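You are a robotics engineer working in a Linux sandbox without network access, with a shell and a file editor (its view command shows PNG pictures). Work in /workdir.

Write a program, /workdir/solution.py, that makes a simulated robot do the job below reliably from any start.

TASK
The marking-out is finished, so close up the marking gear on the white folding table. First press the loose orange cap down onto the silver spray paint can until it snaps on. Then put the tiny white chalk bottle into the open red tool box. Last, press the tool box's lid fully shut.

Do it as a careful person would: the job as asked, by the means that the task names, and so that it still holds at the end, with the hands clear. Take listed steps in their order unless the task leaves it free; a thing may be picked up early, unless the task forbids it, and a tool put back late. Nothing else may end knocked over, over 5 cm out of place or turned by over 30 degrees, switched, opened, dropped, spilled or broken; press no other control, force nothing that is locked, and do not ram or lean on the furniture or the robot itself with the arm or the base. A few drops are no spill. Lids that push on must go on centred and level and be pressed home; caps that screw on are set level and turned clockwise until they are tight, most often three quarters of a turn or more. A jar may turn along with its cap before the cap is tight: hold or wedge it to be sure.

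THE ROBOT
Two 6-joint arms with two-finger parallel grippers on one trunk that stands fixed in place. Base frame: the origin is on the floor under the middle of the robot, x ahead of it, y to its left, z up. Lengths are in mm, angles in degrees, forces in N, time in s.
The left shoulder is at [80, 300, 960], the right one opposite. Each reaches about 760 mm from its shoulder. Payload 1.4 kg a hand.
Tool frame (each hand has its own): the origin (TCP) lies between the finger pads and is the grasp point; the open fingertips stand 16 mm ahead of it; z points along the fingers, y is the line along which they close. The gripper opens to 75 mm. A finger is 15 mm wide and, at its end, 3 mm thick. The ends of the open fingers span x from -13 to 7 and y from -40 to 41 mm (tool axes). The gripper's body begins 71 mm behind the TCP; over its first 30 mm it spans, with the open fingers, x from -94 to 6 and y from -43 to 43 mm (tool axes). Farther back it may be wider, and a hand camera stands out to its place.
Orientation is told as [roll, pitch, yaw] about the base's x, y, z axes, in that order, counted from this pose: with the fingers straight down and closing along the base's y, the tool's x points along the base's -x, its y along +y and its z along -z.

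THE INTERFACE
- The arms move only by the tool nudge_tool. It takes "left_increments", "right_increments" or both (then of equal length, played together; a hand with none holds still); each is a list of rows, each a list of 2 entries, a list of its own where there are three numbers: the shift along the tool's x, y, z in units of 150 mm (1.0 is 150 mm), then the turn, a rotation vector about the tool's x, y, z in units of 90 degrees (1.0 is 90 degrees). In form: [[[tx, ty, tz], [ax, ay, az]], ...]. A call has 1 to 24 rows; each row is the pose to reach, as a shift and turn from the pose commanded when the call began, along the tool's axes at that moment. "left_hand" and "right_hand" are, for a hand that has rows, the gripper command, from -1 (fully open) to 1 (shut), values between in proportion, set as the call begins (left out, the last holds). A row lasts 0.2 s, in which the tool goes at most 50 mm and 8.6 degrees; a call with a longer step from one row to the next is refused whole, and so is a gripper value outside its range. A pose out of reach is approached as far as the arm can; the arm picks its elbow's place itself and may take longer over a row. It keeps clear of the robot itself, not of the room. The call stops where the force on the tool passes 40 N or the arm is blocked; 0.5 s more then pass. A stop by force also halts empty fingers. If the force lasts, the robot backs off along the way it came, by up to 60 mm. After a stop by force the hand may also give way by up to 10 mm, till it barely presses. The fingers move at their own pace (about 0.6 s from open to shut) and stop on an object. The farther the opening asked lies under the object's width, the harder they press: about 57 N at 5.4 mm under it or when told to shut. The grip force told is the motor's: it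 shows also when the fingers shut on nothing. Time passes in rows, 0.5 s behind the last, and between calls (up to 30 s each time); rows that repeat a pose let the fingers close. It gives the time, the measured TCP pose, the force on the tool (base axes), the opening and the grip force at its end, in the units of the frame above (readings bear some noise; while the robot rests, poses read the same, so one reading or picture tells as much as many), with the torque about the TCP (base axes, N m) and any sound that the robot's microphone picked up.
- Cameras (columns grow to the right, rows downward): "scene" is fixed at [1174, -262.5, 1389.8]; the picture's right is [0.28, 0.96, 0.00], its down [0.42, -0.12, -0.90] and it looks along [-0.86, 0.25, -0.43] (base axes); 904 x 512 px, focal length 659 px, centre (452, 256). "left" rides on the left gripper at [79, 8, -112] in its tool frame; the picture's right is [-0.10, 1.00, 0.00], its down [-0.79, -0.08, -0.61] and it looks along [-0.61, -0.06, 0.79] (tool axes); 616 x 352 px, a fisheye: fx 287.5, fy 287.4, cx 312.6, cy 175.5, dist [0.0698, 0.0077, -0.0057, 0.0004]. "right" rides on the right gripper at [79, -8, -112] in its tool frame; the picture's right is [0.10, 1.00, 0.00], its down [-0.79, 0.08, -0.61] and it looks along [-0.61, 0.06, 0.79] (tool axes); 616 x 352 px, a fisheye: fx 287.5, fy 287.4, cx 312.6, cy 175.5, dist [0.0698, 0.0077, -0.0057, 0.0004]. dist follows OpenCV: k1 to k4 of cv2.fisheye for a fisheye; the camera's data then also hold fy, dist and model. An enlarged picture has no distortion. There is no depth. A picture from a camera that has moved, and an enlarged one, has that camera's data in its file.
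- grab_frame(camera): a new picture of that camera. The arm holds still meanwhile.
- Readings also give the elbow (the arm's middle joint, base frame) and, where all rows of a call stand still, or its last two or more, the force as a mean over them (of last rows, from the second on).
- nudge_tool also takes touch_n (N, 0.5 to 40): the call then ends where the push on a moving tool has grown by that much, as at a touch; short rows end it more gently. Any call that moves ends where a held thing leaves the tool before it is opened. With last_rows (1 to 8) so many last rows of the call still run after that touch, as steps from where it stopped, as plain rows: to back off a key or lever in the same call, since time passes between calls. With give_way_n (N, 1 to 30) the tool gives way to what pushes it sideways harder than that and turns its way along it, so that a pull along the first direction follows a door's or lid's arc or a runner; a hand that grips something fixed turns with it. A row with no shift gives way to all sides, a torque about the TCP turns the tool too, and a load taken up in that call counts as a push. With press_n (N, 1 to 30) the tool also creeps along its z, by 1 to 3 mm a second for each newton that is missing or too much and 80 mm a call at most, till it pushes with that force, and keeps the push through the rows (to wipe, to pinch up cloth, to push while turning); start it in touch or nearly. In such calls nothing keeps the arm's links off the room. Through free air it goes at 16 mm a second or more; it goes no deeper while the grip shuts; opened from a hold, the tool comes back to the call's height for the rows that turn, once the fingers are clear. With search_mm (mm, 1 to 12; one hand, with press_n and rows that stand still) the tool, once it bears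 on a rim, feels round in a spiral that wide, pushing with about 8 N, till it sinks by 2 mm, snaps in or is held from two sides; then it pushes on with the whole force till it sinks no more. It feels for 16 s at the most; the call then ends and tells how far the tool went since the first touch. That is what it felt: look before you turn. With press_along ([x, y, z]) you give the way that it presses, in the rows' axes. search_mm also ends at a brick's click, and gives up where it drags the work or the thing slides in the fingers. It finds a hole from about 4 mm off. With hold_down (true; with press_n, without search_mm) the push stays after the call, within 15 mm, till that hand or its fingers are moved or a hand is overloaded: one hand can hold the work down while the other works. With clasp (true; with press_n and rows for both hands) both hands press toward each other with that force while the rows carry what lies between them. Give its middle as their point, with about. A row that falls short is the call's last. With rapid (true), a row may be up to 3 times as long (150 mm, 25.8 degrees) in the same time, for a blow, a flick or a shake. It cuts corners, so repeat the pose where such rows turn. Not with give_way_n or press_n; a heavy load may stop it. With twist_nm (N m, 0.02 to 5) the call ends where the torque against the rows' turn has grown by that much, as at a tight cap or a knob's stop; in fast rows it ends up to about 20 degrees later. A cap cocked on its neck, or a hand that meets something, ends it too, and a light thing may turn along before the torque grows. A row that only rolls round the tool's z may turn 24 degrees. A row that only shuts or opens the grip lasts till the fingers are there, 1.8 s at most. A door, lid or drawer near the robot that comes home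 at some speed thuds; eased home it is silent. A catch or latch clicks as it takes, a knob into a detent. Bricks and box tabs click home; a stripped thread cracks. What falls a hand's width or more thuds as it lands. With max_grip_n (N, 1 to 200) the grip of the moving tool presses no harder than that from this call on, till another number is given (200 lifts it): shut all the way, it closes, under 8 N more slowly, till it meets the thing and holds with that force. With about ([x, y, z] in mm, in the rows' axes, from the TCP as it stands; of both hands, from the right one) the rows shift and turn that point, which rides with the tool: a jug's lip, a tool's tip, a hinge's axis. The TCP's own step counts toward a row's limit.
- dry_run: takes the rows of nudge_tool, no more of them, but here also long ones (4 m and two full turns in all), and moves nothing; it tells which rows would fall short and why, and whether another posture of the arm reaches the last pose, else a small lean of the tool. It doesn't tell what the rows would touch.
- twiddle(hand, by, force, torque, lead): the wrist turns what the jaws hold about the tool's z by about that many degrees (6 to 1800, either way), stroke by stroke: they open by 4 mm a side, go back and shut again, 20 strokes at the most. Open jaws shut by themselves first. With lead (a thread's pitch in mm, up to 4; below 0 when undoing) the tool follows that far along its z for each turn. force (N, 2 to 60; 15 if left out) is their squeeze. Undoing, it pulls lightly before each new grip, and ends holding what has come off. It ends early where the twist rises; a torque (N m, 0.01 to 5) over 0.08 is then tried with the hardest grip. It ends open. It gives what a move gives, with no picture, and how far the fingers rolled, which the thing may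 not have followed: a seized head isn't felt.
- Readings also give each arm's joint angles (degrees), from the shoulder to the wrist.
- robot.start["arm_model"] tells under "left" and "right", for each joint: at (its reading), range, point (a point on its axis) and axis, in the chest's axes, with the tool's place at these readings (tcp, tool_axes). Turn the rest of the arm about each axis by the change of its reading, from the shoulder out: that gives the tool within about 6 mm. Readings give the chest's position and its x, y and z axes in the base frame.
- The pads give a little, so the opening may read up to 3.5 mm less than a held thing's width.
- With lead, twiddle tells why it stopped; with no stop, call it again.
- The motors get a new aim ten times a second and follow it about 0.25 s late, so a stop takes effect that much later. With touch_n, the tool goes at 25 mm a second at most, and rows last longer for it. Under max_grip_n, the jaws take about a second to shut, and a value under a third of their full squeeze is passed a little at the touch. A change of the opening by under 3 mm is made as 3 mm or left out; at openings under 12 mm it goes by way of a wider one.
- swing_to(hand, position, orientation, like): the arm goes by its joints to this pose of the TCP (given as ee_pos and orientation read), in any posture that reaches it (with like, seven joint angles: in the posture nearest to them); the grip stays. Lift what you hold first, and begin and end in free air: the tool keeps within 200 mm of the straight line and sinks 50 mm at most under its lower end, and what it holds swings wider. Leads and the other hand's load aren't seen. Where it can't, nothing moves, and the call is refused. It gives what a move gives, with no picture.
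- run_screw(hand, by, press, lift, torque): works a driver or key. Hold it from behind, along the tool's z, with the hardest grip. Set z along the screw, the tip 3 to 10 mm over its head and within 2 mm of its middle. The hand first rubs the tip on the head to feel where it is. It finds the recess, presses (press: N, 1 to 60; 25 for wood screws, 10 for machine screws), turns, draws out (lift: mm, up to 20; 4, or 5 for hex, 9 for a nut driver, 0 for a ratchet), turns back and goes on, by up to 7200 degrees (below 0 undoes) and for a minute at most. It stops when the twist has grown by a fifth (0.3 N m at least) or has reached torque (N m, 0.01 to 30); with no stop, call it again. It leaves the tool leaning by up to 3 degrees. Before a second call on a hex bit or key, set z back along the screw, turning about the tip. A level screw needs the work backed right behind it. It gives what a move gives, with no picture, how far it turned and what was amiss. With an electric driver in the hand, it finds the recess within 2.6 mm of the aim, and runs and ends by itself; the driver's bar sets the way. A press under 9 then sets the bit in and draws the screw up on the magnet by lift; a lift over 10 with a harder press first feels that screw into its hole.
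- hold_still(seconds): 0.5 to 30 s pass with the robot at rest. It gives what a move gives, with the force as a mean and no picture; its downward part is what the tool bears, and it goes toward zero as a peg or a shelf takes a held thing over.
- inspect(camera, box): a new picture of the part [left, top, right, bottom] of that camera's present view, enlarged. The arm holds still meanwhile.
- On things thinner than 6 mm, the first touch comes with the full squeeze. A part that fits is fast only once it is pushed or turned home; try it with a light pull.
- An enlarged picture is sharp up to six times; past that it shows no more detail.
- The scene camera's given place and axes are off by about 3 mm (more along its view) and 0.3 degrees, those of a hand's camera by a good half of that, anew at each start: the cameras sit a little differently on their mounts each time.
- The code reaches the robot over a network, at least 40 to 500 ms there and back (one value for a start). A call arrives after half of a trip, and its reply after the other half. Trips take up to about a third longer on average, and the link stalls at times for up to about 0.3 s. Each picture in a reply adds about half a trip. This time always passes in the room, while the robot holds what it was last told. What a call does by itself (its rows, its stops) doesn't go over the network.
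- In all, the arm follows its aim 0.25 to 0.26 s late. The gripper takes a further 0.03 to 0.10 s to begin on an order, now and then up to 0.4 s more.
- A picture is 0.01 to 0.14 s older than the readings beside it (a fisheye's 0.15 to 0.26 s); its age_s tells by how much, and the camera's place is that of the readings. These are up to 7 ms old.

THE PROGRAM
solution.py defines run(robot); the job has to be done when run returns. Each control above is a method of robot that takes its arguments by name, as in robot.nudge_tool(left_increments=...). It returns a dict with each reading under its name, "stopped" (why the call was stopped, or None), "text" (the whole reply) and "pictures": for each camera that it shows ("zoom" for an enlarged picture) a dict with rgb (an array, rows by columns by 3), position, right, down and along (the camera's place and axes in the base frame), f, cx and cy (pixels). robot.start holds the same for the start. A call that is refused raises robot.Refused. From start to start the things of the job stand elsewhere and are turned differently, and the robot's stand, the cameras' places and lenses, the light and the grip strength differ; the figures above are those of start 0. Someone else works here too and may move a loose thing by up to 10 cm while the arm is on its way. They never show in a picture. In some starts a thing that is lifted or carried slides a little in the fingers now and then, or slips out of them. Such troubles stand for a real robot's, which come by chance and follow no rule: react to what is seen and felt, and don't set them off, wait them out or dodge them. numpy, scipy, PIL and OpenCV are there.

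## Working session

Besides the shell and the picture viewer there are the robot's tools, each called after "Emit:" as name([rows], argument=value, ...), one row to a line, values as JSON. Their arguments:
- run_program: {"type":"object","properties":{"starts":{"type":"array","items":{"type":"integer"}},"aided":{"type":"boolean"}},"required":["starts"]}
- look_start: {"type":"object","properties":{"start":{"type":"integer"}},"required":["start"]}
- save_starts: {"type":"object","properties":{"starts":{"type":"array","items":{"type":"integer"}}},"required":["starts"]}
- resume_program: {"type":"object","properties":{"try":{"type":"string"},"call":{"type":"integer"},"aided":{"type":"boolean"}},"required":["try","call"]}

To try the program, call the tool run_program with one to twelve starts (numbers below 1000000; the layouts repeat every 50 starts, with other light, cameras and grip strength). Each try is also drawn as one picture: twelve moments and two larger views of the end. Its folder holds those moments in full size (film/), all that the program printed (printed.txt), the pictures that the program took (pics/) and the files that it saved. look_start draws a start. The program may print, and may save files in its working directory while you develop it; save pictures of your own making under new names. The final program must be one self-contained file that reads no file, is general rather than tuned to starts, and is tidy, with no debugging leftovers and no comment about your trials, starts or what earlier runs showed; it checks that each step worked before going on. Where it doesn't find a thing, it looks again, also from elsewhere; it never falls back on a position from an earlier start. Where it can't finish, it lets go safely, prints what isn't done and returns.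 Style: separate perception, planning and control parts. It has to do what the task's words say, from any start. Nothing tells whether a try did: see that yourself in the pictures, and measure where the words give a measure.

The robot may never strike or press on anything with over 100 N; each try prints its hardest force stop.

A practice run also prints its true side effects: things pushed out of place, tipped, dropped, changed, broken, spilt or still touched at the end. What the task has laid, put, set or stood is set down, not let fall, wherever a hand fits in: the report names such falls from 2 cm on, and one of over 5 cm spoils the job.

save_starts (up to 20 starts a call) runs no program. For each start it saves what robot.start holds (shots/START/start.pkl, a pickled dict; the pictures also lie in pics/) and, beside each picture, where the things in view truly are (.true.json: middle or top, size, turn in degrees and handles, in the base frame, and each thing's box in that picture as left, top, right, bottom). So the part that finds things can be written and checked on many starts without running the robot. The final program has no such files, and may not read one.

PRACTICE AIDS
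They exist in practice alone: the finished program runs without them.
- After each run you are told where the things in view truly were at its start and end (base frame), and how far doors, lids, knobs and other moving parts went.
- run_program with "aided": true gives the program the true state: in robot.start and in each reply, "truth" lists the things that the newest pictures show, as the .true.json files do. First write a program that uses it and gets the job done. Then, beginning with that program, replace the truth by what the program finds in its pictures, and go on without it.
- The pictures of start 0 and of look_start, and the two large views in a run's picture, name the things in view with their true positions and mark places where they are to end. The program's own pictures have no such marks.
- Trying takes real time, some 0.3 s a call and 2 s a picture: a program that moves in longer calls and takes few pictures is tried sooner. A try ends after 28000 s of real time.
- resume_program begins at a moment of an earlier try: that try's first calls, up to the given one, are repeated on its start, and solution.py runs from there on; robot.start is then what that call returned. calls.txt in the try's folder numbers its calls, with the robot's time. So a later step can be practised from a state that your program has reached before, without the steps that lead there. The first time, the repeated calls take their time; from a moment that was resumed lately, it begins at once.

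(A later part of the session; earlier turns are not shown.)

```bash
cd /workdir && cat src/30_perception.py
```

```text
# =============================================================================================
# Perception
# =============================================================================================

COLOUR_WEIGHT = 0.25
LEAST_CLEARNESS = 0.28  # evidence for a thing, per share of it in sight
BOX_ZONE = np.array([380.0, -300]), np.array([800.0, 260])
HELD_DOUBT = np.eye(5) * 5.0 ** 2
WIDE = (25, 20, 15, 11, 8, 6, 4, 3, 2, 1.5)
NARROW = (8, 6, 4, 3, 2, 2, 1.5, 1.5)


class Calibration:
    """A running estimate of the errors that put a camera elsewhere than stated; they drift between views."""

    def __init__(self, doubts, drifts):
        self.errors = np.zeros(len(doubts))
        self.doubt = self.first_doubt = variances(doubts)
        self.drift = variances(drifts)

    def learn(self, view):
        self.errors, self.doubt = view.state.copy(), view.doubt_left + self.drift


def variances(deviations):
    return np.diag(np.square(deviations, dtype=float))


class View:
    """A picture with its camera. Its state is the errors of its calibration, as far as this picture shows them.

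    motion is what the known errors do to the camera's stated pose; modes tell how a change in each error
    shifts it further, and turns it about the pivot. Screens are the solids of the hand that carries the
    camera, and balls stand for the arms.
    """

    def __init__(self, picture, calibration, motion, pivot, modes, screens=(), balls=np.zeros((0, 4))):
        self.image = cv2.GaussianBlur(picture["rgb"].astype(np.float32), (0, 0), 0.7)
        self.size = np.array(self.image.shape[1::-1])
        self.focal = np.array([picture["f"], picture.get("fy", picture["f"])])
        self.centre = np.array([picture["cx"], picture["cy"]]) - 0.5
        self.fisheye = picture["dist"] if picture.get("model") == "fisheye" else None
        axes = Rotation.from_matrix(np.array([picture[k] for k in ("right", "down", "along")]).T).as_matrix()
        self.assumed = motion @ frame(picture["position"], axes)
        self.calibration, self.pivot, self.modes = calibration, pivot, modes
        self.own_screens, self.balls = screens, balls
        self.expected, self.state = calibration.errors, calibration.errors.copy()
        self.doubt = self.doubt_left = calibration.doubt
        self.fields = {}

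    def correction(self, state=None):
        twist = self.modes @ ((self.state if state is None else state) - self.expected)
        return frame(twist[:3]) @ turned_about(self.pivot, twist[3:])

    @property
    def surprise(self):
        """The squared number of standard deviations by which the state is off what was expected."""
        return (self.state - self.expected) @ np.linalg.solve(self.doubt, self.state - self.expected)

    @property
    def pose(self):
        return self.correction() @ self.assumed

    @property
    def eye(self):
        return self.pose[:3, 3]

    def pixels(self, points):
        local = carry(inverse(self.pose), points)
        if self.fisheye is None:
            return local[..., :2] / np.maximum(local[..., 2:], 1e-3) * self.focal + self.centre
        angle = np.minimum(np.arctan2(np.linalg.norm(local[..., :2], axis=-1), local[..., 2]), 1.5)
        bent = angle * np.polyval([*self.fisheye[::-1], 1], angle ** 2)
        return unit(local[..., :2]) * bent[..., None] * self.focal + self.centre

    def rays(self, pixels):
        flat = (np.asarray(pixels, float) - self.centre) / self.focal
        if self.fisheye is None:
            return unit(np.c_[flat, np.ones(len(flat))]) @ self.pose[:3, :3].T
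        angle = bent = np.linalg.norm(flat, axis=1)
        for _ in range(8):
            angle = bent / np.polyval([*self.fisheye[::-1], 1], angle ** 2)
        return np.c_[unit(flat) * np.sin(angle)[:, None], np.cos(angle)] @ self.pose[:3, :3].T

    def holds(self, pixels, border=3):
        inside = ((pixels >= border) & (pixels < self.size - 1 - border)).all(axis=-1)
        if self.fisheye is not None:
            inside &= np.linalg.norm((pixels - self.centre) / self.focal, axis=-1) < 1.1
        return inside

    def hidden(self, points, screens=(), slack=3.0):
        """Which points are behind the robot's own parts or behind the given placed solids."""
        eye = self.eye
        sight, centres = points - eye, self.balls[:, :3] - eye
        along = np.clip(unit(sight) @ centres.T, 0, None)
        covered = ((centres ** 2).sum(axis=1) - along ** 2 < (self.balls[:, 3] + slack) ** 2) & (
            along < np.linalg.norm(sight, axis=1, keepdims=True))
        return covered.any(axis=1) | behind(eye, points, self.hand_screens() + list(screens), slack)

    def hand_screens(self):
        return [(self.correction() @ pose, solid) for pose, solid in self.own_screens]

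    def clear(self):
        """The mask of pixels that show the room and not the robot's own hand."""
        coarse = np.stack(np.meshgrid(*(np.arange(1.5, side, 4) for side in self.size)), axis=-1)
        pixels = coarse.reshape(-1, 2)
        clear = self.holds(pixels) & ~behind(self.eye, self.eye + 500 * self.rays(pixels), self.hand_screens(), 3)
        return cv2.resize(clear.reshape(coarse.shape[:2]).astype(np.float32), tuple(self.size.tolist()))

    def field(self, tint, blur):
        """Where a tint falls off, as vectors; for ANY, how edges run, as vectors of twice their angle."""
        key = (*tint, blur)
        if key not in self.fields:
            right, down = (cv2.Sobel(self.image, cv2.CV_32F, *order) / 4 for order in ((1, 0), (0, 1)))
            if np.any(tint):
                field = -np.dstack([right @ tint, down @ tint])
                field /= np.linalg.norm(field, axis=2, keepdims=True) + 10
            else:
                field = np.dstack([(right ** 2 - down ** 2).mean(axis=2), 2 * (right * down).mean(axis=2)])
                field /= (right ** 2 + down ** 2).mean(axis=2, keepdims=True) + 25
            self.fields[key] = cv2.GaussianBlur((field * self.clear[..., None]).astype(np.float32), (0, 0), blur)
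        return self.fields[key]

    def shade(self, test):
        """The mask of pixels that pass a colour test."""
        if test not in self.fields:
            self.fields[test] = test(*self.image.transpose(2, 0, 1)) * self.clear
        return self.fields[test]


def behind(eye, points, screens, slack):
    hidden = np.zeros(len(points), bool)
    for pose, solid in screens:
        back = inverse(pose)
        hidden |= solid.hides(carry(back, eye), carry(back, points), slack)
    return hidden


def sample(image, pixels, border=cv2.BORDER_REPLICATE):
    return cv2.remap(image, np.ascontiguousarray(pixels, np.float32), None, cv2.INTER_LINEAR, borderMode=border)


class Contour:
    """The edges of a thing that a view should show: points, outward normals and tints."""

    def __init__(self, view, thing, others=(), spacing=3.0, clip=True):
        links, eye = thing.links(), view.eye
        step = max(spacing * np.linalg.norm(thing.foot + 60 * UP - eye) / view.focal[0], 0.8)
        pieces = []
        for link, shape, tint in thing.marks:
            points, normals = shape.outline(carry(inverse(links[link]), eye), step)
            pieces.append(np.c_[carry(links[link], points), normals @ links[link][:3, :3].T,
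                                np.tile(np.r_[tint, link], (len(points), 1))])
        rows = np.vstack(pieces)
        rows = rows[~behind(eye, rows[:, :3], thing.screens(), -0.4)]
        self.whole = len(rows)
        if clip:
            rows = rows[view.holds(view.pixels(rows[:, :3]))]
            screens = [screen for other in others if other is not thing for screen in other.obstacles()]
            rows = rows[~view.hidden(rows[:, :3], screens)]
        self.points, self.normals, self.tints, self.link = rows[:, :3], rows[:, 3:6], rows[:, 6:9], rows[:, 9]
        self.pixels = view.pixels(self.points)
        sight = unit(self.points - eye)
        along = unit(view.pixels(self.points + 0.1 * np.cross(self.normals, sight)) - self.pixels)
        outward = view.pixels(self.points + 0.1 * self.normals) - self.pixels
        across = along[:, ::-1] * [1, -1]
        gain = (across * outward).sum(axis=1) / 0.1
        self.across, self.gain = across * np.sign(gain)[:, None], np.abs(gain)

    def __len__(self):
        return len(self.points)

    def match(self, view, reach):
        """For each point the offset in pixels to the likeliest edge within reach, and that edge's strength."""
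        steps = np.arange(-np.ceil(reach) - 2, np.ceil(reach) + 2.1, 0.5)
        line = self.pixels[:, None] + steps[:, None] * self.across[:, None]
        side = (self.across[:, ::-1] * [1.2, -1.2])[:, None]
        colours = sum(sample(view.image, line + k * side) for k in (-1, 0, 1)) / 3
        fall = colours[:, :-2] - colours[:, 2:]
        tinted = self.tints.any(axis=1)[:, None]
        strength = np.where(tinted, np.einsum("nsc,nc->ns", fall, self.tints), np.sqrt((fall ** 2).mean(axis=2)))
        before, here, after = strength[:, :-2], strength[:, 1:-1], strength[:, 2:]
        peak = (here >= before) & (here > after) & (here > 1.5)
        offsets = steps[2:-2] + 0.25 * (after - before) / np.maximum(2 * here - before - after, 1e-6) * peak
        merit = peak * here / (np.abs(here) + 12) * np.exp(-0.5 * (offsets / (0.7 * reach)) ** 2)
        best = np.arange(len(self)), merit.argmax(axis=1)
        return offsets[best], np.where(peak[best], here[best], 0.0)

    def likeness(self, view, pixels, blur):
        """How well the picture's edges agree with this contour at each of many sets of pixels."""
        total = np.zeros(len(pixels))
        for tint in np.unique(self.tints, axis=0):
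            mine = (self.tints == tint).all(axis=1)
            right, down = self.across[mine].T
            wanted = np.c_[right, down] if tint.any() else np.c_[right ** 2 - down ** 2, 2 * right * down]
            seen = sample(view.field(tint, blur), pixels[:, mine], cv2.BORDER_CONSTANT)
            total += seen.reshape(len(pixels), -1) @ wanted.ravel()
        return total / max(len(self), 1)


def point_rates(body, links_of, contour, free):
    """How fast each contour point moves across its edge, in pixels per unit of each free part of the state."""
    rates = np.zeros((len(contour), len(free)))
    backs = [inverse(link) for link in links_of(body.state)]
    for column, index in enumerate(free):
        for number, link in enumerate(links_of(body.state + 0.01 * (np.arange(len(body.state)) == index))):
            mine = (contour.link == number) | (len(backs) == 1)
            moved = carry(link @ backs[number], contour.points[mine]) - contour.points[mine]
            rates[mine, column] = (moved * contour.normals[mine]).sum(axis=1) * contour.gain[mine] / 0.01
    return rates


def adjust(views, things, doubts, others=(), reaches=NARROW):
    """Move views and things until the things' contours lie on the pictures' edges.

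    doubts maps each view or thing that may move to the covariance of its expected state.
    """
    free = {body: np.flatnonzero(np.diag(doubt)) for body, doubt in doubts.items()}
    ends = np.cumsum([len(indices) for indices in free.values()])
    columns = {body: slice(end - len(free[body]), end) for body, end in zip(free, ends)}
    normal = prior = np.linalg.inv(linalg.block_diag(*(doubts[body][np.ix_(free[body], free[body])] for body in free)))
    first = np.concatenate([body.expected[free[body]] for body in free])
    for reach in reaches:
        rates, offsets, trust = [], [], []
        for view, thing in itertools.product(views, things):
            contour = Contour(view, thing, [*things, *others])
            if len(contour) < 6:
                continue
            offset, strength = contour.match(view, reach)
            rate = np.zeros((len(contour), ends[-1]))
            if thing in free:
                rate[:, columns[thing]] = point_rates(thing, thing.links, contour, free[thing])
            if view in free:
                rate[:, columns[view]] = -point_rates(view, lambda s: [view.correction(s)], contour, free[view])
            rates.append(rate)
            offsets.append(offset)
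            trust.append(strength / (strength + 6) / max(1.0, len(contour) / 150))
        if not rates:
            break
        rates, offsets, trust = np.vstack(rates), np.concatenate(offsets), np.concatenate(trust)
        drift = np.concatenate([body.state[free[body]] for body in free]) - first
        step, scale = np.zeros(ends[-1]), reach
        for _ in range(4):
            weight = trust / (1 + ((offsets - rates @ step) / scale) ** 2) ** 2 / (0.7 + 0.3 * reach) ** 2
            normal = rates.T @ (weight[:, None] * rates) + prior
            step = np.linalg.solve(normal, rates.T @ (weight * offsets) - prior @ drift)
            scale = max(0.7 * scale, 0.8)
        for body in free:
            body.state[free[body]] += step[columns[body]]
    for view in free.keys() & views:
        view.doubt_left = np.linalg.inv(normal)[columns[view], columns[view]]


def colouring(view, thing, shifts=np.zeros((1, 3))):
    """The share of a thing's patches that have their colour, for each shift of the thing."""
    links = thing.links()
    seen = [sample(view.shade(test), view.pixels(carry(links[link], points) + shifts[:, None]), cv2.BORDER_CONSTANT)
            for link, points, test in thing.patches]
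    return np.hstack(seen).mean(axis=1) if seen else np.zeros(len(shifts))


def evidence(view, thing, others=()):
    """How strongly a view shows the thing where it is thought to be, and how much of it should be in sight.

    The first is about 0 where nothing like the thing is, and grows in proportion to the second.
    """
    contour = Contour(view, thing, others)
    if len(contour) < 6:
        return 0.0, 0.0
    in_sight = len(contour) / contour.whole
    edges = contour.likeness(view, contour.pixels[None], 0.8)[0] * in_sight
    return float(edges + COLOUR_WEIGHT * min(colouring(view, thing)[0], in_sight)), in_sight


def agreement(view, things, others=()):
    """The evidence for all the things per share of them in sight; 0 where next to nothing of them is."""
    found, in_sight = np.sum([evidence(view, thing, [*things, *others]) for thing in things], axis=0)
    return found / max(in_sight, 0.3)


def support(views, things, others=()):
    """How well views bear out the things, less what they had to be bent for it."""
    return sum(sum(evidence(view, thing, [*things, *others])[0] for thing in things) - 0.004 * view.surprise
               for view in views)


def register(view, things, others=(), tries=4):
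    """Align a view with things in known places. If they fit badly, try all errors that the wrist may have."""
    def refined(state, doubt, reaches):
        view.state, view.doubt = state, doubt
        adjust([view], things, {view: doubt}, others, reaches)
        return support([view], things, others), view.state, doubt

    fits = [refined(view.state.copy(), view.doubt, WIDE)]
    if view.own_screens and agreement(view, things, others) < 0.45:
        view.state = view.expected
        changes = lattice(*[(-9, 9, 15)] * 3) @ np.eye(len(view.state))[3:6]
        shifts, turns = np.split(changes @ view.modes.T, 2, axis=1)
        merits = np.zeros(len(changes))
        for thing in things:
            contour = Contour(view, thing, [*things, *others], spacing=8.0)
            if len(contour) >= 6:
                points = (contour.points - view.pivot - shifts[:, None]) @ rotation(turns) + view.pivot
                merits += contour.likeness(view, view.pixels(points), 3.0) * len(contour) / contour.whole
        peaks = np.flatnonzero(merits == ndimage.maximum_filter(merits.reshape(15, 15, 15), 3).ravel())
        for peak in peaks[np.argsort(-merits[peaks])][:tries]:
            merit, *fit = refined(view.expected + changes[peak], view.calibration.first_doubt, WIDE[3:])
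            fits.append((merit - 0.15, *fit))
    _, view.state, view.doubt = max(fits, key=lambda fit: fit[0])


def square_grid(low, high, step):
    counts = np.ceil((np.asarray(high) - low) / step).astype(int)
    spans = [a + (np.arange(n) + 0.5) * (b - a) / n for a, b, n in zip(low, high, counts)]
    return np.array(list(itertools.product(*spans))), (np.asarray(high) - low) / counts


def sweep(view, thing, low, high, blur):
    """Slide a thing over a part of the table. Returns rows of (merit, state), the best of each cell."""
    thing, rows = copy.deepcopy(thing), []
    distance = max(view.eye[2] - TABLE_Z, np.linalg.norm(np.clip(view.eye[:2], low, high) - view.eye[:2]))
    centres, cell = square_grid(low, high, 0.22 * distance)
    for thing.state[:2] in centres:
        pixel = np.linalg.norm(thing.foot - view.eye) / view.focal[0]
        contour = Contour(view, thing, spacing=max(3.0, thing.height / pixel / 25), clip=False)
        if len(contour) < 6 or not view.holds(contour.pixels).any():
            continue
        shifts = np.pad(square_grid(-cell / 2, cell / 2, 1.5 * blur * pixel)[0], ((0, 0), (0, 1)))
        merit = contour.likeness(view, view.pixels(contour.points + shifts[:, None]), blur)
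        merit += COLOUR_WEIGHT * colouring(view, thing, shifts)
        rows.append(np.r_[merit.max(), thing.state[:2] + shifts[merit.argmax(), :2], thing.state[2:]])
    return rows


def find(guesses, sources, views, zone, known, blur=1.5, tries=5, reaches=NARROW):
    """Search a zone of the table in the source views for a thing in any of the guessed attitudes.

    Returns the candidate that all views bear out best, and leaves them aligned with it and the known things.
    """
    candidates = []
    for view in sources:
        rows = [row for guess in guesses for row in sweep(view, guess, *zone, blur)]
        candidates += [row[1:] for row in sorted(rows, key=lambda row: -row[0])[:tries]]
    before = [view.state for view in views]
    most, best, after = -np.inf, None, before
    for candidate in candidates:
        thing = copy.copy(guesses[0])
        thing.state = candidate
        for view, state in zip(views, before):
            view.state = state.copy()
        doubts = {thing: variances(thing.freedom), **{view: view.doubt for view in views}}
        adjust(views, [thing, *known], doubts, reaches=reaches)
        merit = support(views, [thing, *known])
        if merit > most and (isinstance(thing, ToolBox) or thing.room(thing.pose, known) > -6):
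            most, best, after = merit, thing, [view.state for view in views]
    for view, state in zip(views, after):
        view.state = state
    return best


class Scene:
    """What is known of the things, kept up to date from views. Lost ones are not where they were last seen."""

    def __init__(self):
        self.box, self.cap, self.can, self.bottle = self.things = ToolBox(0, 0, 0), Cap(0, 0), Can(0, 0), Bottle(0, 0)
        self.lost = set(self.things)
        self.held = self.held_from = None
        self.homes = {}

    def join_cap_and_can(self):
        self.can = CappedCan(*self.can.foot[:2])
        self.things = self.box, self.can, self.bottle

    def forget(self, *things):
        self.things = tuple(thing for thing in self.things if thing not in things)
        self.lost.difference_update(things)

    def standing(self):
        return [thing for thing in self.things if thing not in self.lost and thing is not self.held]

    def carried(self):
        return [] if self.held is None else [self.held]

    def zone(self):
        """The part of the table where the small things may be."""
        x, y = self.box.state[:2]
        return np.array([165.0, y - BOX_HALF_WIDTH - 60]), np.array([x + BOX_HALF_DEPTH, y + BOX_HALF_WIDTH + 220])

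    def sightings(self, thing, views):
        """For each view the evidence for a thing, and the share of it that should be in sight."""
        return np.array([evidence(view, thing, self.standing() + self.carried()) for view in views])

    def accept(self, thing, found, views):
        """Take over what a search has found, if the views together bear it out."""
        DBG("found", thing, found, views, self)
        shown, in_sight = self.sightings(found, views).sum(axis=0) if found else (0, 0)
        if shown > LEAST_CLEARNESS * max(in_sight, 1.2):
            thing.state = found.state
            self.lost.discard(thing)
            self.homes.setdefault(thing, thing.foot)

    def search(self, thing, views, guesses, zone):
        """Search a zone for a lost thing in any of the guessed attitudes. The first view is the fixed camera's."""
        if thing is self.box:
            guesses = [ToolBox(0, 0, heading, thing.angle) for heading in range(0, 360, 12)]
            self.accept(thing, find(guesses, views[:1], views, BOX_ZONE, self.standing(), 3.0, 14, WIDE), views)
        else:
            self.accept(thing, find(guesses, views, views, zone, self.standing()), views)
        if thing not in self.lost:
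            self.align(views, 5.0)

    def doubts(self, views, play):
        """Freedom for the views, and of about play mm for the standing things."""
        return {**{thing: variances(thing.freedom * play / 15) for thing in self.standing()},
                **{view: view.doubt for view in views}}

    def align(self, views, play):
        """Fit the views to the standing things, and then both together."""
        for view in views if self.standing() else ():
            register(view, self.standing(), self.carried())
        if self.standing():
            adjust(views, self.standing(), self.doubts(views, play), self.carried())

    def update(self, views, play):
        """Align new views, and check that they show each thing in its place. Returns those that are not there."""
        places = {thing: thing.foot for thing in self.standing()}
        self.align(views, play)
        for thing in places:
            DBG("check", thing, thing, views, self)
            shown, in_sight = self.sightings(thing, views).T
            if np.any((in_sight > 0.5) & (shown < 0.5 * LEAST_CLEARNESS * in_sight)):
                self.seek_nearby(thing, views, np.any(shown > LEAST_CLEARNESS * np.maximum(in_sight, 0.4)))
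        return [thing for thing, place in places.items() if thing in self.lost or np.linalg.norm(thing.foot - place) > 12]

    def seek_nearby(self, thing, views, seen):
        """Seek a thing anew round its place. If a view has seen it there, another place must be clearly better."""
        merit, place = support(views, self.standing(), self.carried()), thing.foot[:2]
        states = {body: body.state.copy() for body in [*views, *self.standing()]}
        self.lost.add(thing)
        for view in views:
            view.state = view.expected.copy()
        self.align(views, 0.0)
        self.search(thing, views, [thing], (place - 120, place + 120))
        if seen and (thing in self.lost or support(views, self.standing(), self.carried()) < merit + 0.15):
            self.lost.discard(thing)
            for body, state in states.items():
                body.state = state

    def measure_lid(self, views):
        """Find the lid's angle anew."""
        def shown(angle):
            self.box.angle = angle
            return sum(evidence(view, self.box)[0] for view in views)

        self.box.angle = max(np.linspace(0, LID_OPEN, 36), key=shown)
        adjust(views, self.standing(), {**self.doubts(views, 0), self.box: variances([6, 6, 2, 6])}, reaches=WIDE[2:])
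        DBG("lid", self.box.state)

    def measure_held(self, own, views):
        """Fit the held thing, which may have slid in the fingers, in its hand's view, and then in all views.

        Returns whether its hand's view shows it clearly.
        """
        fits = [copy.deepcopy(self.held) for _ in range(3)]
        for thing, reaches in zip(fits, (NARROW, WIDE[2:], (36, 28) + WIDE)):
            adjust([own], [thing], {thing: HELD_DOUBT}, reaches=reaches)
        best = max(fits, key=lambda thing: evidence(own, thing)[0])
        DBG("held", self.held, best, [own], self)
        found, in_sight = evidence(own, best)
        if in_sight < 0.45 or found < LEAST_CLEARNESS * in_sight:
            return False
        self.held.state = best.state
        adjust(views, [*self.standing(), self.held], {self.held: HELD_DOUBT, **self.doubts(views, 3.0)}, reaches=WIDE[2:])
        DBG("joint", self.held, self.held, views, self)
        return True


def working_window(view, scene):
    """The part of a picture, as left, top, right and bottom, that shows the box and the table before it."""
    low, high = scene.zone()
    corners = lattice((low[0], high[0], 2), (low[1], high[1] - 100, 2), (TABLE_Z, TABLE_Z + CAN_HEIGHT, 2))
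    links = scene.box.links()
    corners = np.vstack([corners, *(carry(links[link], solid.corners) for link, solid in scene.box.hulls)])
    pixels = view.pixels(corners)
    return np.clip([pixels.min(axis=0) - 12, pixels.max(axis=0) + 12], 0, view.size).astype(int).ravel().tolist()
```

```bash
cd /workdir && cat src/40_planning.py
```

```text
# =============================================================================================
# Planning
# =============================================================================================

TRAVEL_GAPS = 22.0, 12.0, 6.0
LIFT = 25.0
CAP_HOVER, CAPPING_ROOM = 54.0, 8.0
GOOD, HOPELESS = 20.0, -200.0  # merits of a plan: one that needs no bettering, and below which it cannot be done
CLUTTER_HEIGHT = 280.0
LINE_OF_SIGHT = unit(np.array([-79.0, 0, 112]))  # from a hand's camera to its fingertips, in the tool frame
JOINT_STIFFNESS = np.array([80.0, 80, 80, 10, 10, 10])  # N m per radian
TABLE = Solid.block((100, 1500), (-1500, 1500), (TABLE_Z - 300, TABLE_Z))
TRUNK_FRONT = 168.0
TRUNK = [Solid.block((-60, TRUNK_FRONT), (-460, 460), (772, 867)), Solid.block((-75, -20), (-28, 28), (849, 1700)),
         *(Solid(np.vstack([circle(52, 849, 12), circle(52, 1005, 12)]) + [80, y, 0]) for y in (-300, 300))]

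# How to take a thing: where along its axis, how far short of that axis, the opening and the force;
# and how far back and up the hand goes when it has let go.
Grip = collections.namedtuple("Grip", "height shallow opening force back up")
# How to work the lid: poses while it is gripped, then, opened to release, poses that lower it and leave.
LidPlan = collections.namedtuple("LidPlan", "opening force gripped release loose")


class Arm:
    """Kinematics of one arm, for many postures at once."""

    def __init__(self, model, chest):
        self.moving = [i for i, axis in enumerate(model["axis"]) if np.any(axis)]
        self.home = np.array(model["at"])[self.moving]
        self.points = carry(chest, np.array(model["point"])[self.moving])
        self.axes = unit(np.array(model["axis"])[self.moving] @ chest[:3, :3].T)
        self.tool = chest @ frame(model["tcp"], Rotation.from_matrix(np.array(model["tool_axes"]).T).as_matrix())
        self.limits = np.array(model["range"])[self.moving] + [7, -7]
        self.limits[2, 0] = 24  # the elbow stays short of its stretched-out singularity
        self.limits[4] += [10, -10]

    def calibrated(self, errors):
        """The arm as it truly is, given the errors in its six joints' readings and in its place."""
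        arm = copy.copy(self)
        arm.home, arm.points, arm.tool = self.home - errors[:6], self.points + errors[6:], shifted(self.tool, errors[6:])
        return arm

    def modes(self, posture):
        """How the tool shifts (mm) and turns (degrees) with each of those errors."""
        rates = self.rates(self.motions(posture), self.poses(posture)[:, :3, 3])[0] * np.repeat([np.pi / 180, 1], 3)
        return np.c_[rates.T, np.eye(6, 3)]

    def motions(self, postures):
        """How each link has moved from the home posture: an array of postures by links by 4 x 4."""
        postures = np.atleast_2d(postures)
        motion, motions = np.eye(4), []
        for joint, (point, axis) in enumerate(zip(self.points, self.axes)):
            step = np.tile(np.eye(4), (len(postures), 1, 1))
            step[:, :3, :3] = rotation(np.outer(postures[:, joint] - self.home[joint], axis))
            step[:, :3, 3] = point - step[:, :3, :3] @ point
            motion = motion @ step
            motions.append(motion)
        return np.stack(motions, axis=1)

    def poses(self, postures):
        return self.motions(postures)[:, -1] @ self.tool

    def rates(self, motions, places):
        """For each posture and joint, the shift of a place on the hand and its turn, per radian."""
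        axes = np.einsum("njab,jb->nja", motions[..., :3, :3], self.axes)
        points = np.einsum("njab,jb->nja", motions[..., :3, :3], self.points) + motions[..., :3, 3]
        return np.concatenate([np.cross(axes, places[:, None] - points), axes], axis=2)

    def give(self, postures, places, force):
        """The degrees by which the soft joints yield while the hand pushes with a force at a place."""
        levers = self.rates(self.motions(postures), np.atleast_2d(places))[..., :3] / 1000
        return np.degrees(levers @ force / JOINT_STIFFNESS)

    def solve(self, poses, seed=None):
        """Postures for tool poses, and by how much each falls short of its pose: 0 if it reaches it."""
        poses = np.reshape(poses, (-1, 4, 4))
        postures = np.zeros((len(poses), 6)) + ([0, 10, 100, 40, 90, 0] if seed is None else seed)
        if seed is None:
            turn = bearing((poses[:, :3, 3] - self.points[0]).T) - bearing(self.points[3] - self.points[0])
            postures[:, 0] = self.home[0] + turn * self.axes[0, 2]
        for _ in range(25):
            motions = self.motions(postures)
            now = motions[:, -1] @ self.tool
            miss = np.c_[poses[:, :3, 3] - now[:, :3, 3],
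                         3 * rotation_vector(poses[:, :3, :3] @ now[:, :3, :3].transpose(0, 2, 1))]
            if np.abs(miss).max() < 0.05:
                break
            rates = self.rates(motions, now[:, :3, 3]) * np.repeat([np.pi / 180, 3], 3)
            step = np.linalg.solve(rates @ rates.transpose(0, 2, 1) + 0.02 * np.eye(6), rates @ miss[..., None])[..., 0]
            step *= np.minimum(1, 25 / (np.abs(step).max(axis=1, keepdims=True) + 1e-9))
            postures = np.clip(postures + step, *self.limits.T)
        return postures, np.maximum(np.abs(miss).max(axis=1) - 0.5, 0)

    def slack(self, postures):
        """Degrees left before the nearest joint limit; those of a stretched elbow give little way and count less."""
        return np.minimum((postures - self.limits[:, 0]) * [1, 1, 0.4, 1, 1, 1], self.limits[:, 1] - postures).min(axis=-1)

    def limbs(self):
        """Balls (x, y, z, radius) that fill the links before the hand, at the home posture, by link."""
        shoulder, elbow, wrist = self.points[1:4]
        knee = elbow + 58 * unit(np.cross(wrist - elbow, self.axes[2])) + 14 * unit(wrist - elbow)
        return {1: np.c_[np.linspace(shoulder, elbow, 7)[4:], np.full(3, 44.0)],
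                2: np.c_[np.linspace(knee, wrist, 10), [46, 40, 37, 35, 35, 35, 35, 36, 40, 44]]}


def hand_balls(opening):
    """Balls (x, y, z, radius) that fill the hand, in the tool frame."""
    balls = []
    for side in (-1, 1):
        for z, rear, radius in ((13, -6, 2.5), (6, -11, 3), (-2, -18, 4), (-11, -27, 5.5), (-22, -36, 7),
                                (-35, -48, 9), (-49, -62, 11), (-61, -84, 12)):
            balls += [(x, side * (opening / 2 + radius), z, radius)
                      for x in np.linspace(rear, 7 - radius, 2 + int(-rear / (radius + 5)))]
    balls += [(x, y, -80, 20) for x in (-76, -44, -12) for y in (-27, 0, 27)]
    balls += [(-44, 0, z, 32) for z in (-115, -140, -165, -190, -212)]
    balls += [(-84, 0, -104, 15), (-95, 0, -168, 36), (-116, 0, -168, 36), (-110, 0, -185, 25)]
    balls += [(x, 0, -113, 9) for x in (-5, 10, 25, 40, 55)] + [(82, y, -115, 18) for y in (-8, 8)]
    return np.array(balls, float)


def clutter(box):
    """Places beside and behind the box that the cameras have not checked: the arms keep out of them."""
    x, y = box.state[:2]
    height = (TABLE_Z, TABLE_Z + CLUTTER_HEIGHT)
    return [Solid.block((x - 280, 1500), (-1500, y - BOX_HALF_WIDTH - 85), height),
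            Solid.block((x - 50, 1500), (y + BOX_HALF_WIDTH + 170, 1500), height),
            Solid.block((x + BOX_HALF_DEPTH + 30, 1500), (-1500, 1500), (TABLE_Z, TABLE_Z + BOX_HEIGHT))]


def unsurveyed(box):
    """Where the can may stand as long as it has not been found."""
    return Solid.block((165, box.state[0] - BOX_HALF_DEPTH - 10), (-400, 450), (TABLE_Z, TABLE_Z + CAN_HEIGHT))


def arm_balls(hand, posture):
    """The larger balls of an arm at a posture, in the base frame."""
    space = Space(hand.arm, hand_balls(hand.opening), [])
    return np.c_[space.centres(posture)[0], space.radii][space.radii >= 9]


class Space:
    """The room that one arm, with its load, has among placed solids and the other arm's balls."""

    def __init__(self, arm, hand, solids, balls=None):
        self.arm, self.others = arm, balls
        self.parts = {**arm.limbs(), 5: np.c_[carry(arm.tool, hand[:, :3]), hand[:, 3]]}
        self.radii = np.concatenate([part[:, 3] for part in self.parts.values()])
        self.planes = [(solid.planes @ inverse(pose)).astype(np.float32) for pose, solid in solids]
        self.random = np.random.default_rng(0)

    def centres(self, postures):
        motions = self.arm.motions(postures)
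        return np.concatenate([part[:, :3] @ motions[:, link, :3, :3].transpose(0, 2, 1) + motions[:, link, None, :3, 3]
                               for link, part in self.parts.items()], axis=1)

    def gaps(self, postures):
        """For each posture the least distance to anything."""
        centres = self.centres(postures)
        return np.concatenate([self.ball_gaps(centres[first:first + 40]).min(axis=1)
                               for first in range(0, len(centres), 40)])

    def ball_gaps(self, centres):
        flat = np.ascontiguousarray(centres.reshape(-1, 3).T, np.float32)
        nearest = np.full(flat.shape[1], 200.0, np.float32)
        for planes in self.planes:
            nearest = np.minimum(nearest, (planes[:, :3] @ flat + planes[:, 3:]).max(axis=0))
        if self.others is not None:
            places = self.others[:, :3].astype(np.float32)
            squares = (places ** 2).sum(axis=1)[:, None] - 2 * places @ flat + (flat ** 2).sum(axis=0)
            nearest = np.minimum(nearest, (np.sqrt(np.abs(squares)) - self.others[:, 3:] - 15).min(axis=0))
        return nearest.reshape(len(centres), -1) - self.radii

    def line(self, one, other, spacing=8.0):
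        """Postures from one to the other, so close together that no ball moves farther than the spacing."""
        centres = self.centres(np.linspace(one, other, 4))
        length = np.linalg.norm(np.diff(centres, axis=0), axis=2).max(axis=1).sum()
        return np.linspace(one, other, 2 + int(length / spacing))

    def route(self, start, goal, gap, rounds=1200):
        """Corner postures of a free way, or None. Near a tight start or goal less room is asked for."""
        ends = self.centres([start, goal])
        end_gaps = self.gaps([start, goal])[:, None] - 1.5

        def free_part(one, other):
            postures = self.line(one, other)
            for first in range(0, len(postures), 12):
                centres = self.centres(postures[first:first + 12])
                asked = (end_gaps + 0.15 * np.linalg.norm(centres[:, None] - ends, axis=3)).min(axis=1)
                blocked = (self.ball_gaps(centres) < np.minimum(asked, gap)).any(axis=1)
                if blocked.any():
                    return postures[:first + blocked.argmax()]
            return postures

        def joins(one, other):
            part = free_part(one, other)
            return len(part) > 0 and np.allclose(part[-1], other)

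        def grow(tree, target):
            way = min(tree, key=lambda w: np.linalg.norm((w[-1] - target) * [2, 2, 1.5, 1, 0.7, 0.5]))
            part = free_part(way[-1], target)
            if len(part) < 3:
                return None
            tree.append(way + [part[-1]])
            return tree[-1]

        if joins(start, goal):
            return [start, goal]
        trees = [[start]], [[goal]]
        for attempt in range(rounds):
            near, far = trees[attempt % 2], trees[1 - attempt % 2]
            out = grow(near, self.somewhere_near(near[self.random.integers(len(near))][-1]))
            back = out and grow(far, out[-1])
            if back and np.allclose(back[-1], out[-1]):
                way = out + back[-2::-1]
                return self.straightened(way[::-1] if attempt % 2 else way, joins)
        return None

    def somewhere_near(self, posture):
        """A posture picked at random: the joints turned, or the tool moved, mostly upward."""
        size = self.random.choice([0.3, 1.0])
        if self.random.random() < 0.5:
            return np.clip(posture + size * self.random.normal(0, [10, 15, 20, 30, 20, 20]), *self.arm.limits.T)
        pose = self.arm.poses(posture)[0]
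        pose = frame(pose[:3, 3] + size * self.random.normal([-10, 0, 70], 70),
                     rotation(size * self.random.normal(0, 15, 3)) @ pose[:3, :3])
        return self.arm.solve(pose, posture)[0][0]

    @staticmethod
    def straightened(way, joins):
        """Drop the corners that are not needed and pull the others in."""
        for share in (1, 0.5, 1, 0.3):
            i = 1
            while i < len(way) - 1:
                inner = way[i] + share * ((way[i - 1] + way[i + 1]) / 2 - way[i])
                if joins(way[i - 1], inner) and joins(inner, way[i + 1]):
                    way[i:i + 1] = [] if share == 1 else [inner]
                    i -= share == 1
                i += 1
        return way


def backed(pose, distance):
    return pose @ frame([0, 0, -distance])


def raised(pose, height):
    return shifted(pose, height * UP)


def retreated(pose, grip):
    return raised(backed(pose, grip.back), grip.up)


def bettered(rate, options, play, rounds=8):
    """The best merit and option: of those given, and, until one is good, of ever closer variants of the best."""
    random = np.random.default_rng(0)
    for share in 0.8 ** np.arange(rounds):
        merits = rate(options)
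        best = options[np.argsort(-merits)[:12]]
        if merits.max() > GOOD:
            break
        options = np.vstack([best, np.repeat(best, 10, axis=0) + random.normal(0, share * play, (10 * len(best), len(play)))])
    return merits.max(), best[0]


class Goals:
    """Poses at which a thing may be set down, and the height from which it is lowered onto them."""

    play = np.array([0, 6.0])

    def __init__(self, poses, hover=LIFT):
        self.poses, self.hover = np.reshape(poses, (-1, 4, 4)), hover

    def options(self):
        """Rows that each stand for a way to set the thing down: a pose's number, and a spin about its axis."""
        options = np.zeros((24 * len(self.poses), len(self.play)))
        options[:, 0], options[:, 1] = np.divmod(np.arange(len(options)) * 15, 360)
        return options

    def chosen(self, options):
        """The thing's pose for each of the options, and what that costs in merit."""
        poses = self.poses[options[:, 0].astype(int)]
        poses[:, :3, :3] = poses[:, :3, :3] @ rotation(np.outer(options[:, 1], UP))
        return poses, np.zeros(len(poses))


class BoxFloor(Goals):
    """Anywhere on the box's floor. Where room is short, the thing may be let go leaning, or a little above it."""

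    play = np.array([0, 8.0, 18, 18, 6, 6, 7])

    def __init__(self, box, thing):
        middles = carry(box.pose, lattice((-50, 50, 3), (-130, 130, 5), (BOX_FLOOR, BOX_FLOOR, 1)))
        poses = [one.pose for one in thing.lying()[::2]] if thing.on_its_side else [type(thing)(0, 0).pose]
        super().__init__([shifted(pose, middle - TABLE_Z * UP - pose[:3, 2] * [1, 1, 0] * thing.height / 2)
< truncated lines 296-343 >
... spaces, tracks, least_gap=3.0):
        """The merit of each track of poses, each pose in its own space; the more hopeless the more is amiss.

        Room and slack in the joints count for it, and nearness to a pose that has given trouble against it.
        """
        tracks = np.asarray(tracks)
        gaps, slacks, merits = np.full((3, len(tracks)), 40.0)
        alive, postures = np.arange(len(tracks)), None
        for index, space in enumerate(spaces):
            if len(alive):
                postures, misses = space.arm.solve(tracks[alive, index], postures)
                gaps[alive] = np.minimum(gaps[alive], space.gaps(postures))
                slacks[alive] = np.minimum(slacks[alive], space.arm.slack(postures))
                amiss = misses + np.maximum(least_gap - gaps[alive], 0)
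                merits[alive] = HOPELESS - amiss - 5 * (len(spaces) - index)
                alive, postures = alive[amiss == 0], postures[amiss == 0]
        merits[alive] = 25 * -np.expm1(-gaps[alive] / 10) + 14 * -np.expm1(-slacks[alive] / 6)
        for pose in self.hand.shunned:
            unlike = (((tracks - pose)[..., :3, :] / [0.5, 0.5, 0.5, 60]) ** 2).sum(axis=(2, 3))
            merits -= 12 * np.exp(-unlike.min(axis=1))
        return merits

    def way(self, goal):
        """Tool poses along a free way to the goal, or None."""
        space, start = self.space(present=True), self.hand.posture
        postures, misses = space.arm.solve(goal)
        for gap in () if misses[0] else TRAVEL_GAPS:
            corners = space.route(start, postures[0], gap)
            if corners:
                return space.arm.poses(np.vstack([space.line(a, b, 20)[1:] for a, b in zip(corners, corners[1:])]))
        return None

    def rise(self):
        """A pose above all that stands on the table, reached in a straight line; None if the box is in the way."""
        start = self.hand.pose
        space = self.space(present=True, wary=False)
        height = max(TABLE_Z + CAN_HEIGHT + 65 - start[2, 3], 0)
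        across = np.cross(start[:3, 3] - self.hand.arm.points[0], UP)
        ends = [raised(frame(start[:3, 3], rotation(lean * unit(across)) @ start[:3, :3]), height)
                for lean in range(0, 50, 10)]
        tracks = [[between(start, end, share) for share in np.linspace(0.2, 1, 5)] for end in ends]
        merits = self.rated([space] * 5, tracks, min(space.gaps(self.hand.posture)[0] - 2, 15)) - 2 * np.arange(len(ends))
        return ends[merits.argmax()] if merits.max() > HOPELESS else None

    def lift(self):
        """The pose in which the hand has a gripped thing off the table: straight up, or drawn back from an overhang."""
        start, backs = self.hand.pose, np.arange(0, 40, 12)
        ends = np.array([raised(backed(start, back), LIFT - back / 4 + back * start[2, 2]) for back in backs])
        return ends[self.rated([self.space(present=True)], ends[:, None]).argmax()]

    def lookout(self, points, weights):
        """The pose from which the hand's camera sees most of the weighted points, and how well it sees each."""
        places = lattice((200, 480, 5), (self.side * 140, self.side * 320, 3), (1010, 1110, 3))
        poses = np.array([aimed(place, -self.side * turn, lean)
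                          for place in places for turn in (0, 25, 50) for lean in (5, 20, 35)])
        space = self.space(present=True)
        postures, misses = space.arm.solve(poses)
        poses = poses[(misses == 0) & (space.gaps(postures) > 35)]
        screens = [part for thing in self.scene.standing() for part in thing.obstacles()]
        camera, tool = self.hand.first_view, self.hand.first_pose
        sights = []
        for pose in poses:
            eye = carry(pose @ inverse(tool), camera.assumed[:3, 3])
            clear = sample(camera.clear, camera.pixels(carry(tool @ inverse(pose), points))[None], cv2.BORDER_CONSTANT)
            nearness = np.minimum(1, 380 / np.linalg.norm(points - eye, axis=1))
            sights.append(clear[0] * nearness * ~behind(eye, points, screens, 0))
        if not sights:
            return None, 0 * weights
        best = np.argmax(np.array(sights) @ weights)
        return poses[best], sights[best]

    def softness(self, poses):
        """What poses lose where a joint would yield too far under a push downward."""
        postures = self.hand.arm.solve(poses)[0]
        return np.maximum(np.abs(self.hand.arm.give(postures, poses[:, :3, 3], -15 * UP)).max(axis=1) - 12, 0)

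    def awkwardness(self, poses):
        """What poses lose for an unsuitable lean, for pointing across the arm, and for a steep view of the work."""
        outward = unit((poses[:, :3, 3] - self.hand.arm.points[0]) * [1, 1, 0])
        lean = np.degrees(np.arccos(np.clip(-poses[:, 2, 2], -1, 1)))
        sight = np.degrees(np.arccos(np.clip(-poses[:, 2, :3] @ LINE_OF_SIGHT, -1, 1)))
        return (0.12 * np.abs(lean - 25) + 4 * np.abs((poses[:, :3, 1] * outward).sum(axis=1))
                + 0.25 * np.maximum(50 - sight, 0))

    def picks(self, thing, grip):
        """Merits and poses of grasps round a thing's axis: the best for each span of leans, best first."""
        first = bearing(thing.axis) if thing.on_its_side else 0.0
        spins, leans = first + np.arange(0, 360, 5), np.arange(-180, 180, 5)
        poses = (np.array([thing.pose @ frame(axes=rotation(spin * UP)) for spin in spins])[:, None]
                 @ [backed(aimed(grip.height * UP, 0, lean), grip.shallow) for lean in leans]).reshape(-1, 4, 4)
        leans, poses = np.tile(leans // 10, len(spins))[handy(poses)], poses[handy(poses)]
        tracks = np.stack([poses, backed(poses, 35), backed(poses, 70)], axis=1)
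        merits = self.rated([self.space(self.others(thing), grip.opening)] * 3, tracks) - self.awkwardness(poses)
        order = np.argsort(-merits)
        return [(merits[i], poses[i]) for i in order[np.sort(np.unique(leans[order], return_index=True)[1])]]

    def place(self, thing, grip, grasp, goals):
        """The merit, tool pose and goal of the best way to lower a thing, held with a grasp, and let go of it."""
        spaces = [self.space(self.others(thing), grip.opening)] * 4

        def rate(options):
            resting, costs = goals.chosen(options)
            poses = resting @ inverse(grasp)
            tracks = [poses, raised(poses, goals.hover / 2), raised(poses, goals.hover), retreated(poses, grip)]
            merits = self.rated(spaces, np.stack(tracks, axis=1)) - self.awkwardness(poses) - costs
            return merits - self.softness(poses) if goals.hover == CAP_HOVER else merits

        options = goals.options()
        options = options[handy(goals.chosen(options)[0] @ inverse(grasp))]
        if not len(options):
            return HOPELESS, None, None
        merit, option = bettered(rate, options, goals.play)
        goal = goals.chosen(option[None])[0][0]
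        return merit, goal @ inverse(grasp), goal

    def transfer(self, thing, grip, goals):
        """The merit, grip and grasp pose of the best way to take a thing to one of the goals."""
        best = HOPELESS, grip, None
        for merit, pose in self.picks(thing, grip):
            if merit > best[0]:
                merit = min(merit, self.place(thing, grip, inverse(pose) @ thing.pose, goals)[0])
                best = (merit, grip, pose) if merit > best[0] else best
        return best

    def box_at(self, angle):
        return ToolBox(*self.scene.box.state[:3], angle)

    def lid_spaces(self, angles, opening):
        """Spaces for a hand that works the lid: without the lid, and at the last angle without the box."""
        box = self.box_at(0)
        box.hulls = [(link, solid) for link, solid in box.hulls if link == 0]
        others = self.others(self.scene.box)
        with_body, without = self.space([*others, box], opening), self.space(others, opening)
        return [with_body if angle > 20 else without for angle in angles]

    def pinch_lid(self):
        """Pinch a side wall of the lid, draw it past its balance, and lower it as it leans on the inner finger.

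        At first the hand turns ahead of the lid, so that the pinch helps and the box is not dragged along.
        """
        heading = self.scene.box.state[2]
        held, leaning = (LID_OPEN, 93, 81, 69, 58), (50, 38, 26, 15, 6)
        lids = {angle: self.box_at(angle).links()[1] for angle in held + leaning}
        options = list(itertools.product((-1, 1), (-6, 0, 6), (60, 68, 76, 84), (90, 98), (-20, 0, 20), (55, 65, 75)))
        tracks = []
        for side, turn, first, middle, last_turn, last in options:
            wall = side * (BOX_HALF_WIDTH - 3)
            track = [aimed(carry(lids[angle], [50 - LID_LENGTH, wall, 0]), heading + turn,
                           np.interp(angle, (58, 81, LID_OPEN), (90, middle, first))) for angle in held]
            for angle in leaning:
                share = np.interp(angle, (leaning[-1], leaning[0]), (1, 0))
                from_tip = np.interp(angle, (6, 40, 58), (13, 31, 38))
                lip = carry(lids[angle], [-LID_LENGTH, wall, 0])
                track.append(aimed(lip, heading + turn + share * (last_turn - turn), 87 + share * (last - 87))
                             @ frame([8 + 0.84 * from_tip, 0, from_tip - 16]))
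            tracks.append([backed(track[0], 60), *track, shifted(track[-1], rotation([0, 0, heading]) @ [-38, 0, 0])])
        merits = self.rated(self.lid_spaces([LID_OPEN, *held, *leaning, 0], 40), tracks, 6.0)
        merits -= [abs(turn) + 0.4 * max(30 + first - middle, 0) + 0.1 * abs(last_turn) + 0.2 * (75 - last)
                   for _, turn, first, middle, last_turn, last in options]
        track = tracks[merits.argmax()]
        return merits.max(), LidPlan(40, 2.5, track[1:2 + len(held)], 25, track[2 + len(held):])

    def take_handle(self):
        """Take the lid by its handle and lead it down."""
        heading = self.scene.box.state[2] + 180
        angles = (LID_OPEN, 92, 79, 66, 53, 40, 27, 15, 4)
        lids = [self.box_at(angle).links()[1] for angle in angles]
        options = list(itertools.product((-40, 0, 40), (-90, 90), (-20, 0, 20), (70, 80, 90, 100), (15, 25, 35, 45)))
        tracks = []
        for along, roll, slant, first, last in options:
            leans = np.interp(angles, (0, 50, LID_OPEN), (last, max(50, last + 10), first))
            track = [backed(aimed(carry(lid, HANDLE + [0, along, 0]), heading, lean, roll)
                            @ frame(axes=rotation([0, slant, 0])), 8) for lid, lean in zip(lids, leans)]
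            tracks.append([backed(track[0], 50), *track, backed(track[-1], 40)])
        merits = self.rated(self.lid_spaces([LID_OPEN, *angles, 0], 45), tracks, 6.0)
        merits -= [0.15 * abs(slant) + 0.2 * (LID_OPEN - first + last) for _, _, slant, first, last in options]
        track = tracks[merits.argmax()]
        return merits.max(), LidPlan(45, 8.0, track[1:-1], 45, track[-1:])

    def press(self, points, under):
        """The merit and pose for bearing with shut fingertips on one of the points, the first ones preferred."""
        outward = bearing(np.mean(points, axis=0) - self.hand.arm.points[0])
        options = list(itertools.product(range(len(points)), (-40, 0, 40), (15, 25, 35, 45, 55)))
        poses = np.array([aimed(points[i], outward + turn, lean) @ frame(-FINGERTIP) for i, turn, lean in options])
        spaces = [self.space(self.others(*under), 0), self.space(opening=0)]
        merits = self.rated(spaces, np.stack([poses, raised(poses, 35)], axis=1), 8.0)
        merits -= self.awkwardness(poses) + self.softness(poses) + [0.5 * i for i, _, _ in options]
        return merits.max(), poses[merits.argmax()]


def handy(poses):
    """Which tool poses close their fingers about level, and do not come from below."""
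    slants = np.abs(poses[:, 2, 1])
    return (poses[:, 2, 2] < 0.1) & (slants < slants.min(initial=1) + 0.15)


def grips_for(thing):
    """The ways to take a thing, the surest first."""
    if isinstance(thing, Bottle):
        return ([Grip(36, 9, 55, 15, 44, 0)] if thing.on_its_side else
                [Grip(42, 0, 55, 15, 44, 0), Grip(68, 7, 44, 15, 0, LIFT)])
    return [Grip(38 if isinstance(thing, Cap) else 135, 0, FULL_OPENING, 40, 60, 0)]


def seat(can):
    """The pose of the cap when it is home on the can."""
    return raised(can.pose, CAN_SHOULDER)


def capping_room(scene, can):
    """The room that the cap has on its way down onto the can."""
    return min(scene.cap.room(raised(seat(can), height), [scene.box]) for height in (0, CAP_HOVER))


def can_spots(scene):
    """The roomiest places for capping the can that are only a short way from where it stood."""
    cans = [Can(*(scene.homes[scene.can] + shift)[:2]) for shift in circle(38, 0, 16)]
    others = [thing for thing in scene.standing() if thing is not scene.can]
    cans = [can for can in cans if can.room(can.pose, others) > 10 and capping_room(scene, can) > CAPPING_ROOM + 4]
    return Goals([can.pose for can in sorted(cans, key=lambda can: -capping_room(scene, can))[:3]])


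def cap_spots(scene, lying=False):
    """The roomiest places for the cap near where it stood, upright or on its side."""
    def room(place):
        return min(scene.cap.room(Cap(*place[:2]).pose, others), place[0] - TRUNK_FRONT - CAP_RADIUS, 60)

    poses = [one.pose for one in Cap.lying()] if lying else [Cap(0, 0).pose]
    others = [thing for thing in scene.standing() if thing is not scene.cap]
    places = np.vstack([[0, 0, 0], circle(50, 0, 8), circle(110, 0, 12)]) + scene.homes[scene.cap] * [1, 1, 0]
    return Goals([shifted(pose, place - pose[:3, 2] * [1, 1, 0] * CAP_HEIGHT / 2)
                  for place in sorted(places, key=room, reverse=True)[:2] for pose in poses])


def search_points(scene):
    """Places where a small thing may be, each weighted by how much it matters to see it."""
    low, high = scene.zone()
    points = lattice((low[0], high[0], 11), (low[1], high[1], 14), (TABLE_Z + 35, TABLE_Z + 35, 1))
    before_box = points[:, 0] < scene.box.state[0] - BOX_HALF_DEPTH
    return points, np.where(before_box, 1.0, 0.25) * np.exp(-0.5 * ((points[:, 1] - scene.box.state[1] - 60) / 220) ** 2)


def lid_spots(box):
    """Places on the shut lid to press on, far from the hinge first."""
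    lid = ToolBox(*box.state[:3], 0).links()[1]
    return carry(lid, [(x, y, LID_DEPTH) for x in (-180, -140) for y in (-60, 60, -130, 130) if x < -150 or abs(y) > 99]
                 + [(-100, y, LID_DEPTH) for y in (-140, 140)])


def holding(pose, grasp, goal):
    """The tool pose nearest to the given one that has a thing, held with this grasp, on the goal's foot and axis."""
    axis, wanted = (pose @ grasp)[:3, 2], goal[:3, 2]
    swing = np.cross(axis, wanted)
    axes = rotation(unit(swing) * np.degrees(np.arctan2(np.linalg.norm(swing), axis @ wanted))) @ pose[:3, :3]
    return frame(goal[:3, 3] - axes @ grasp[:3, 3], axes)
```

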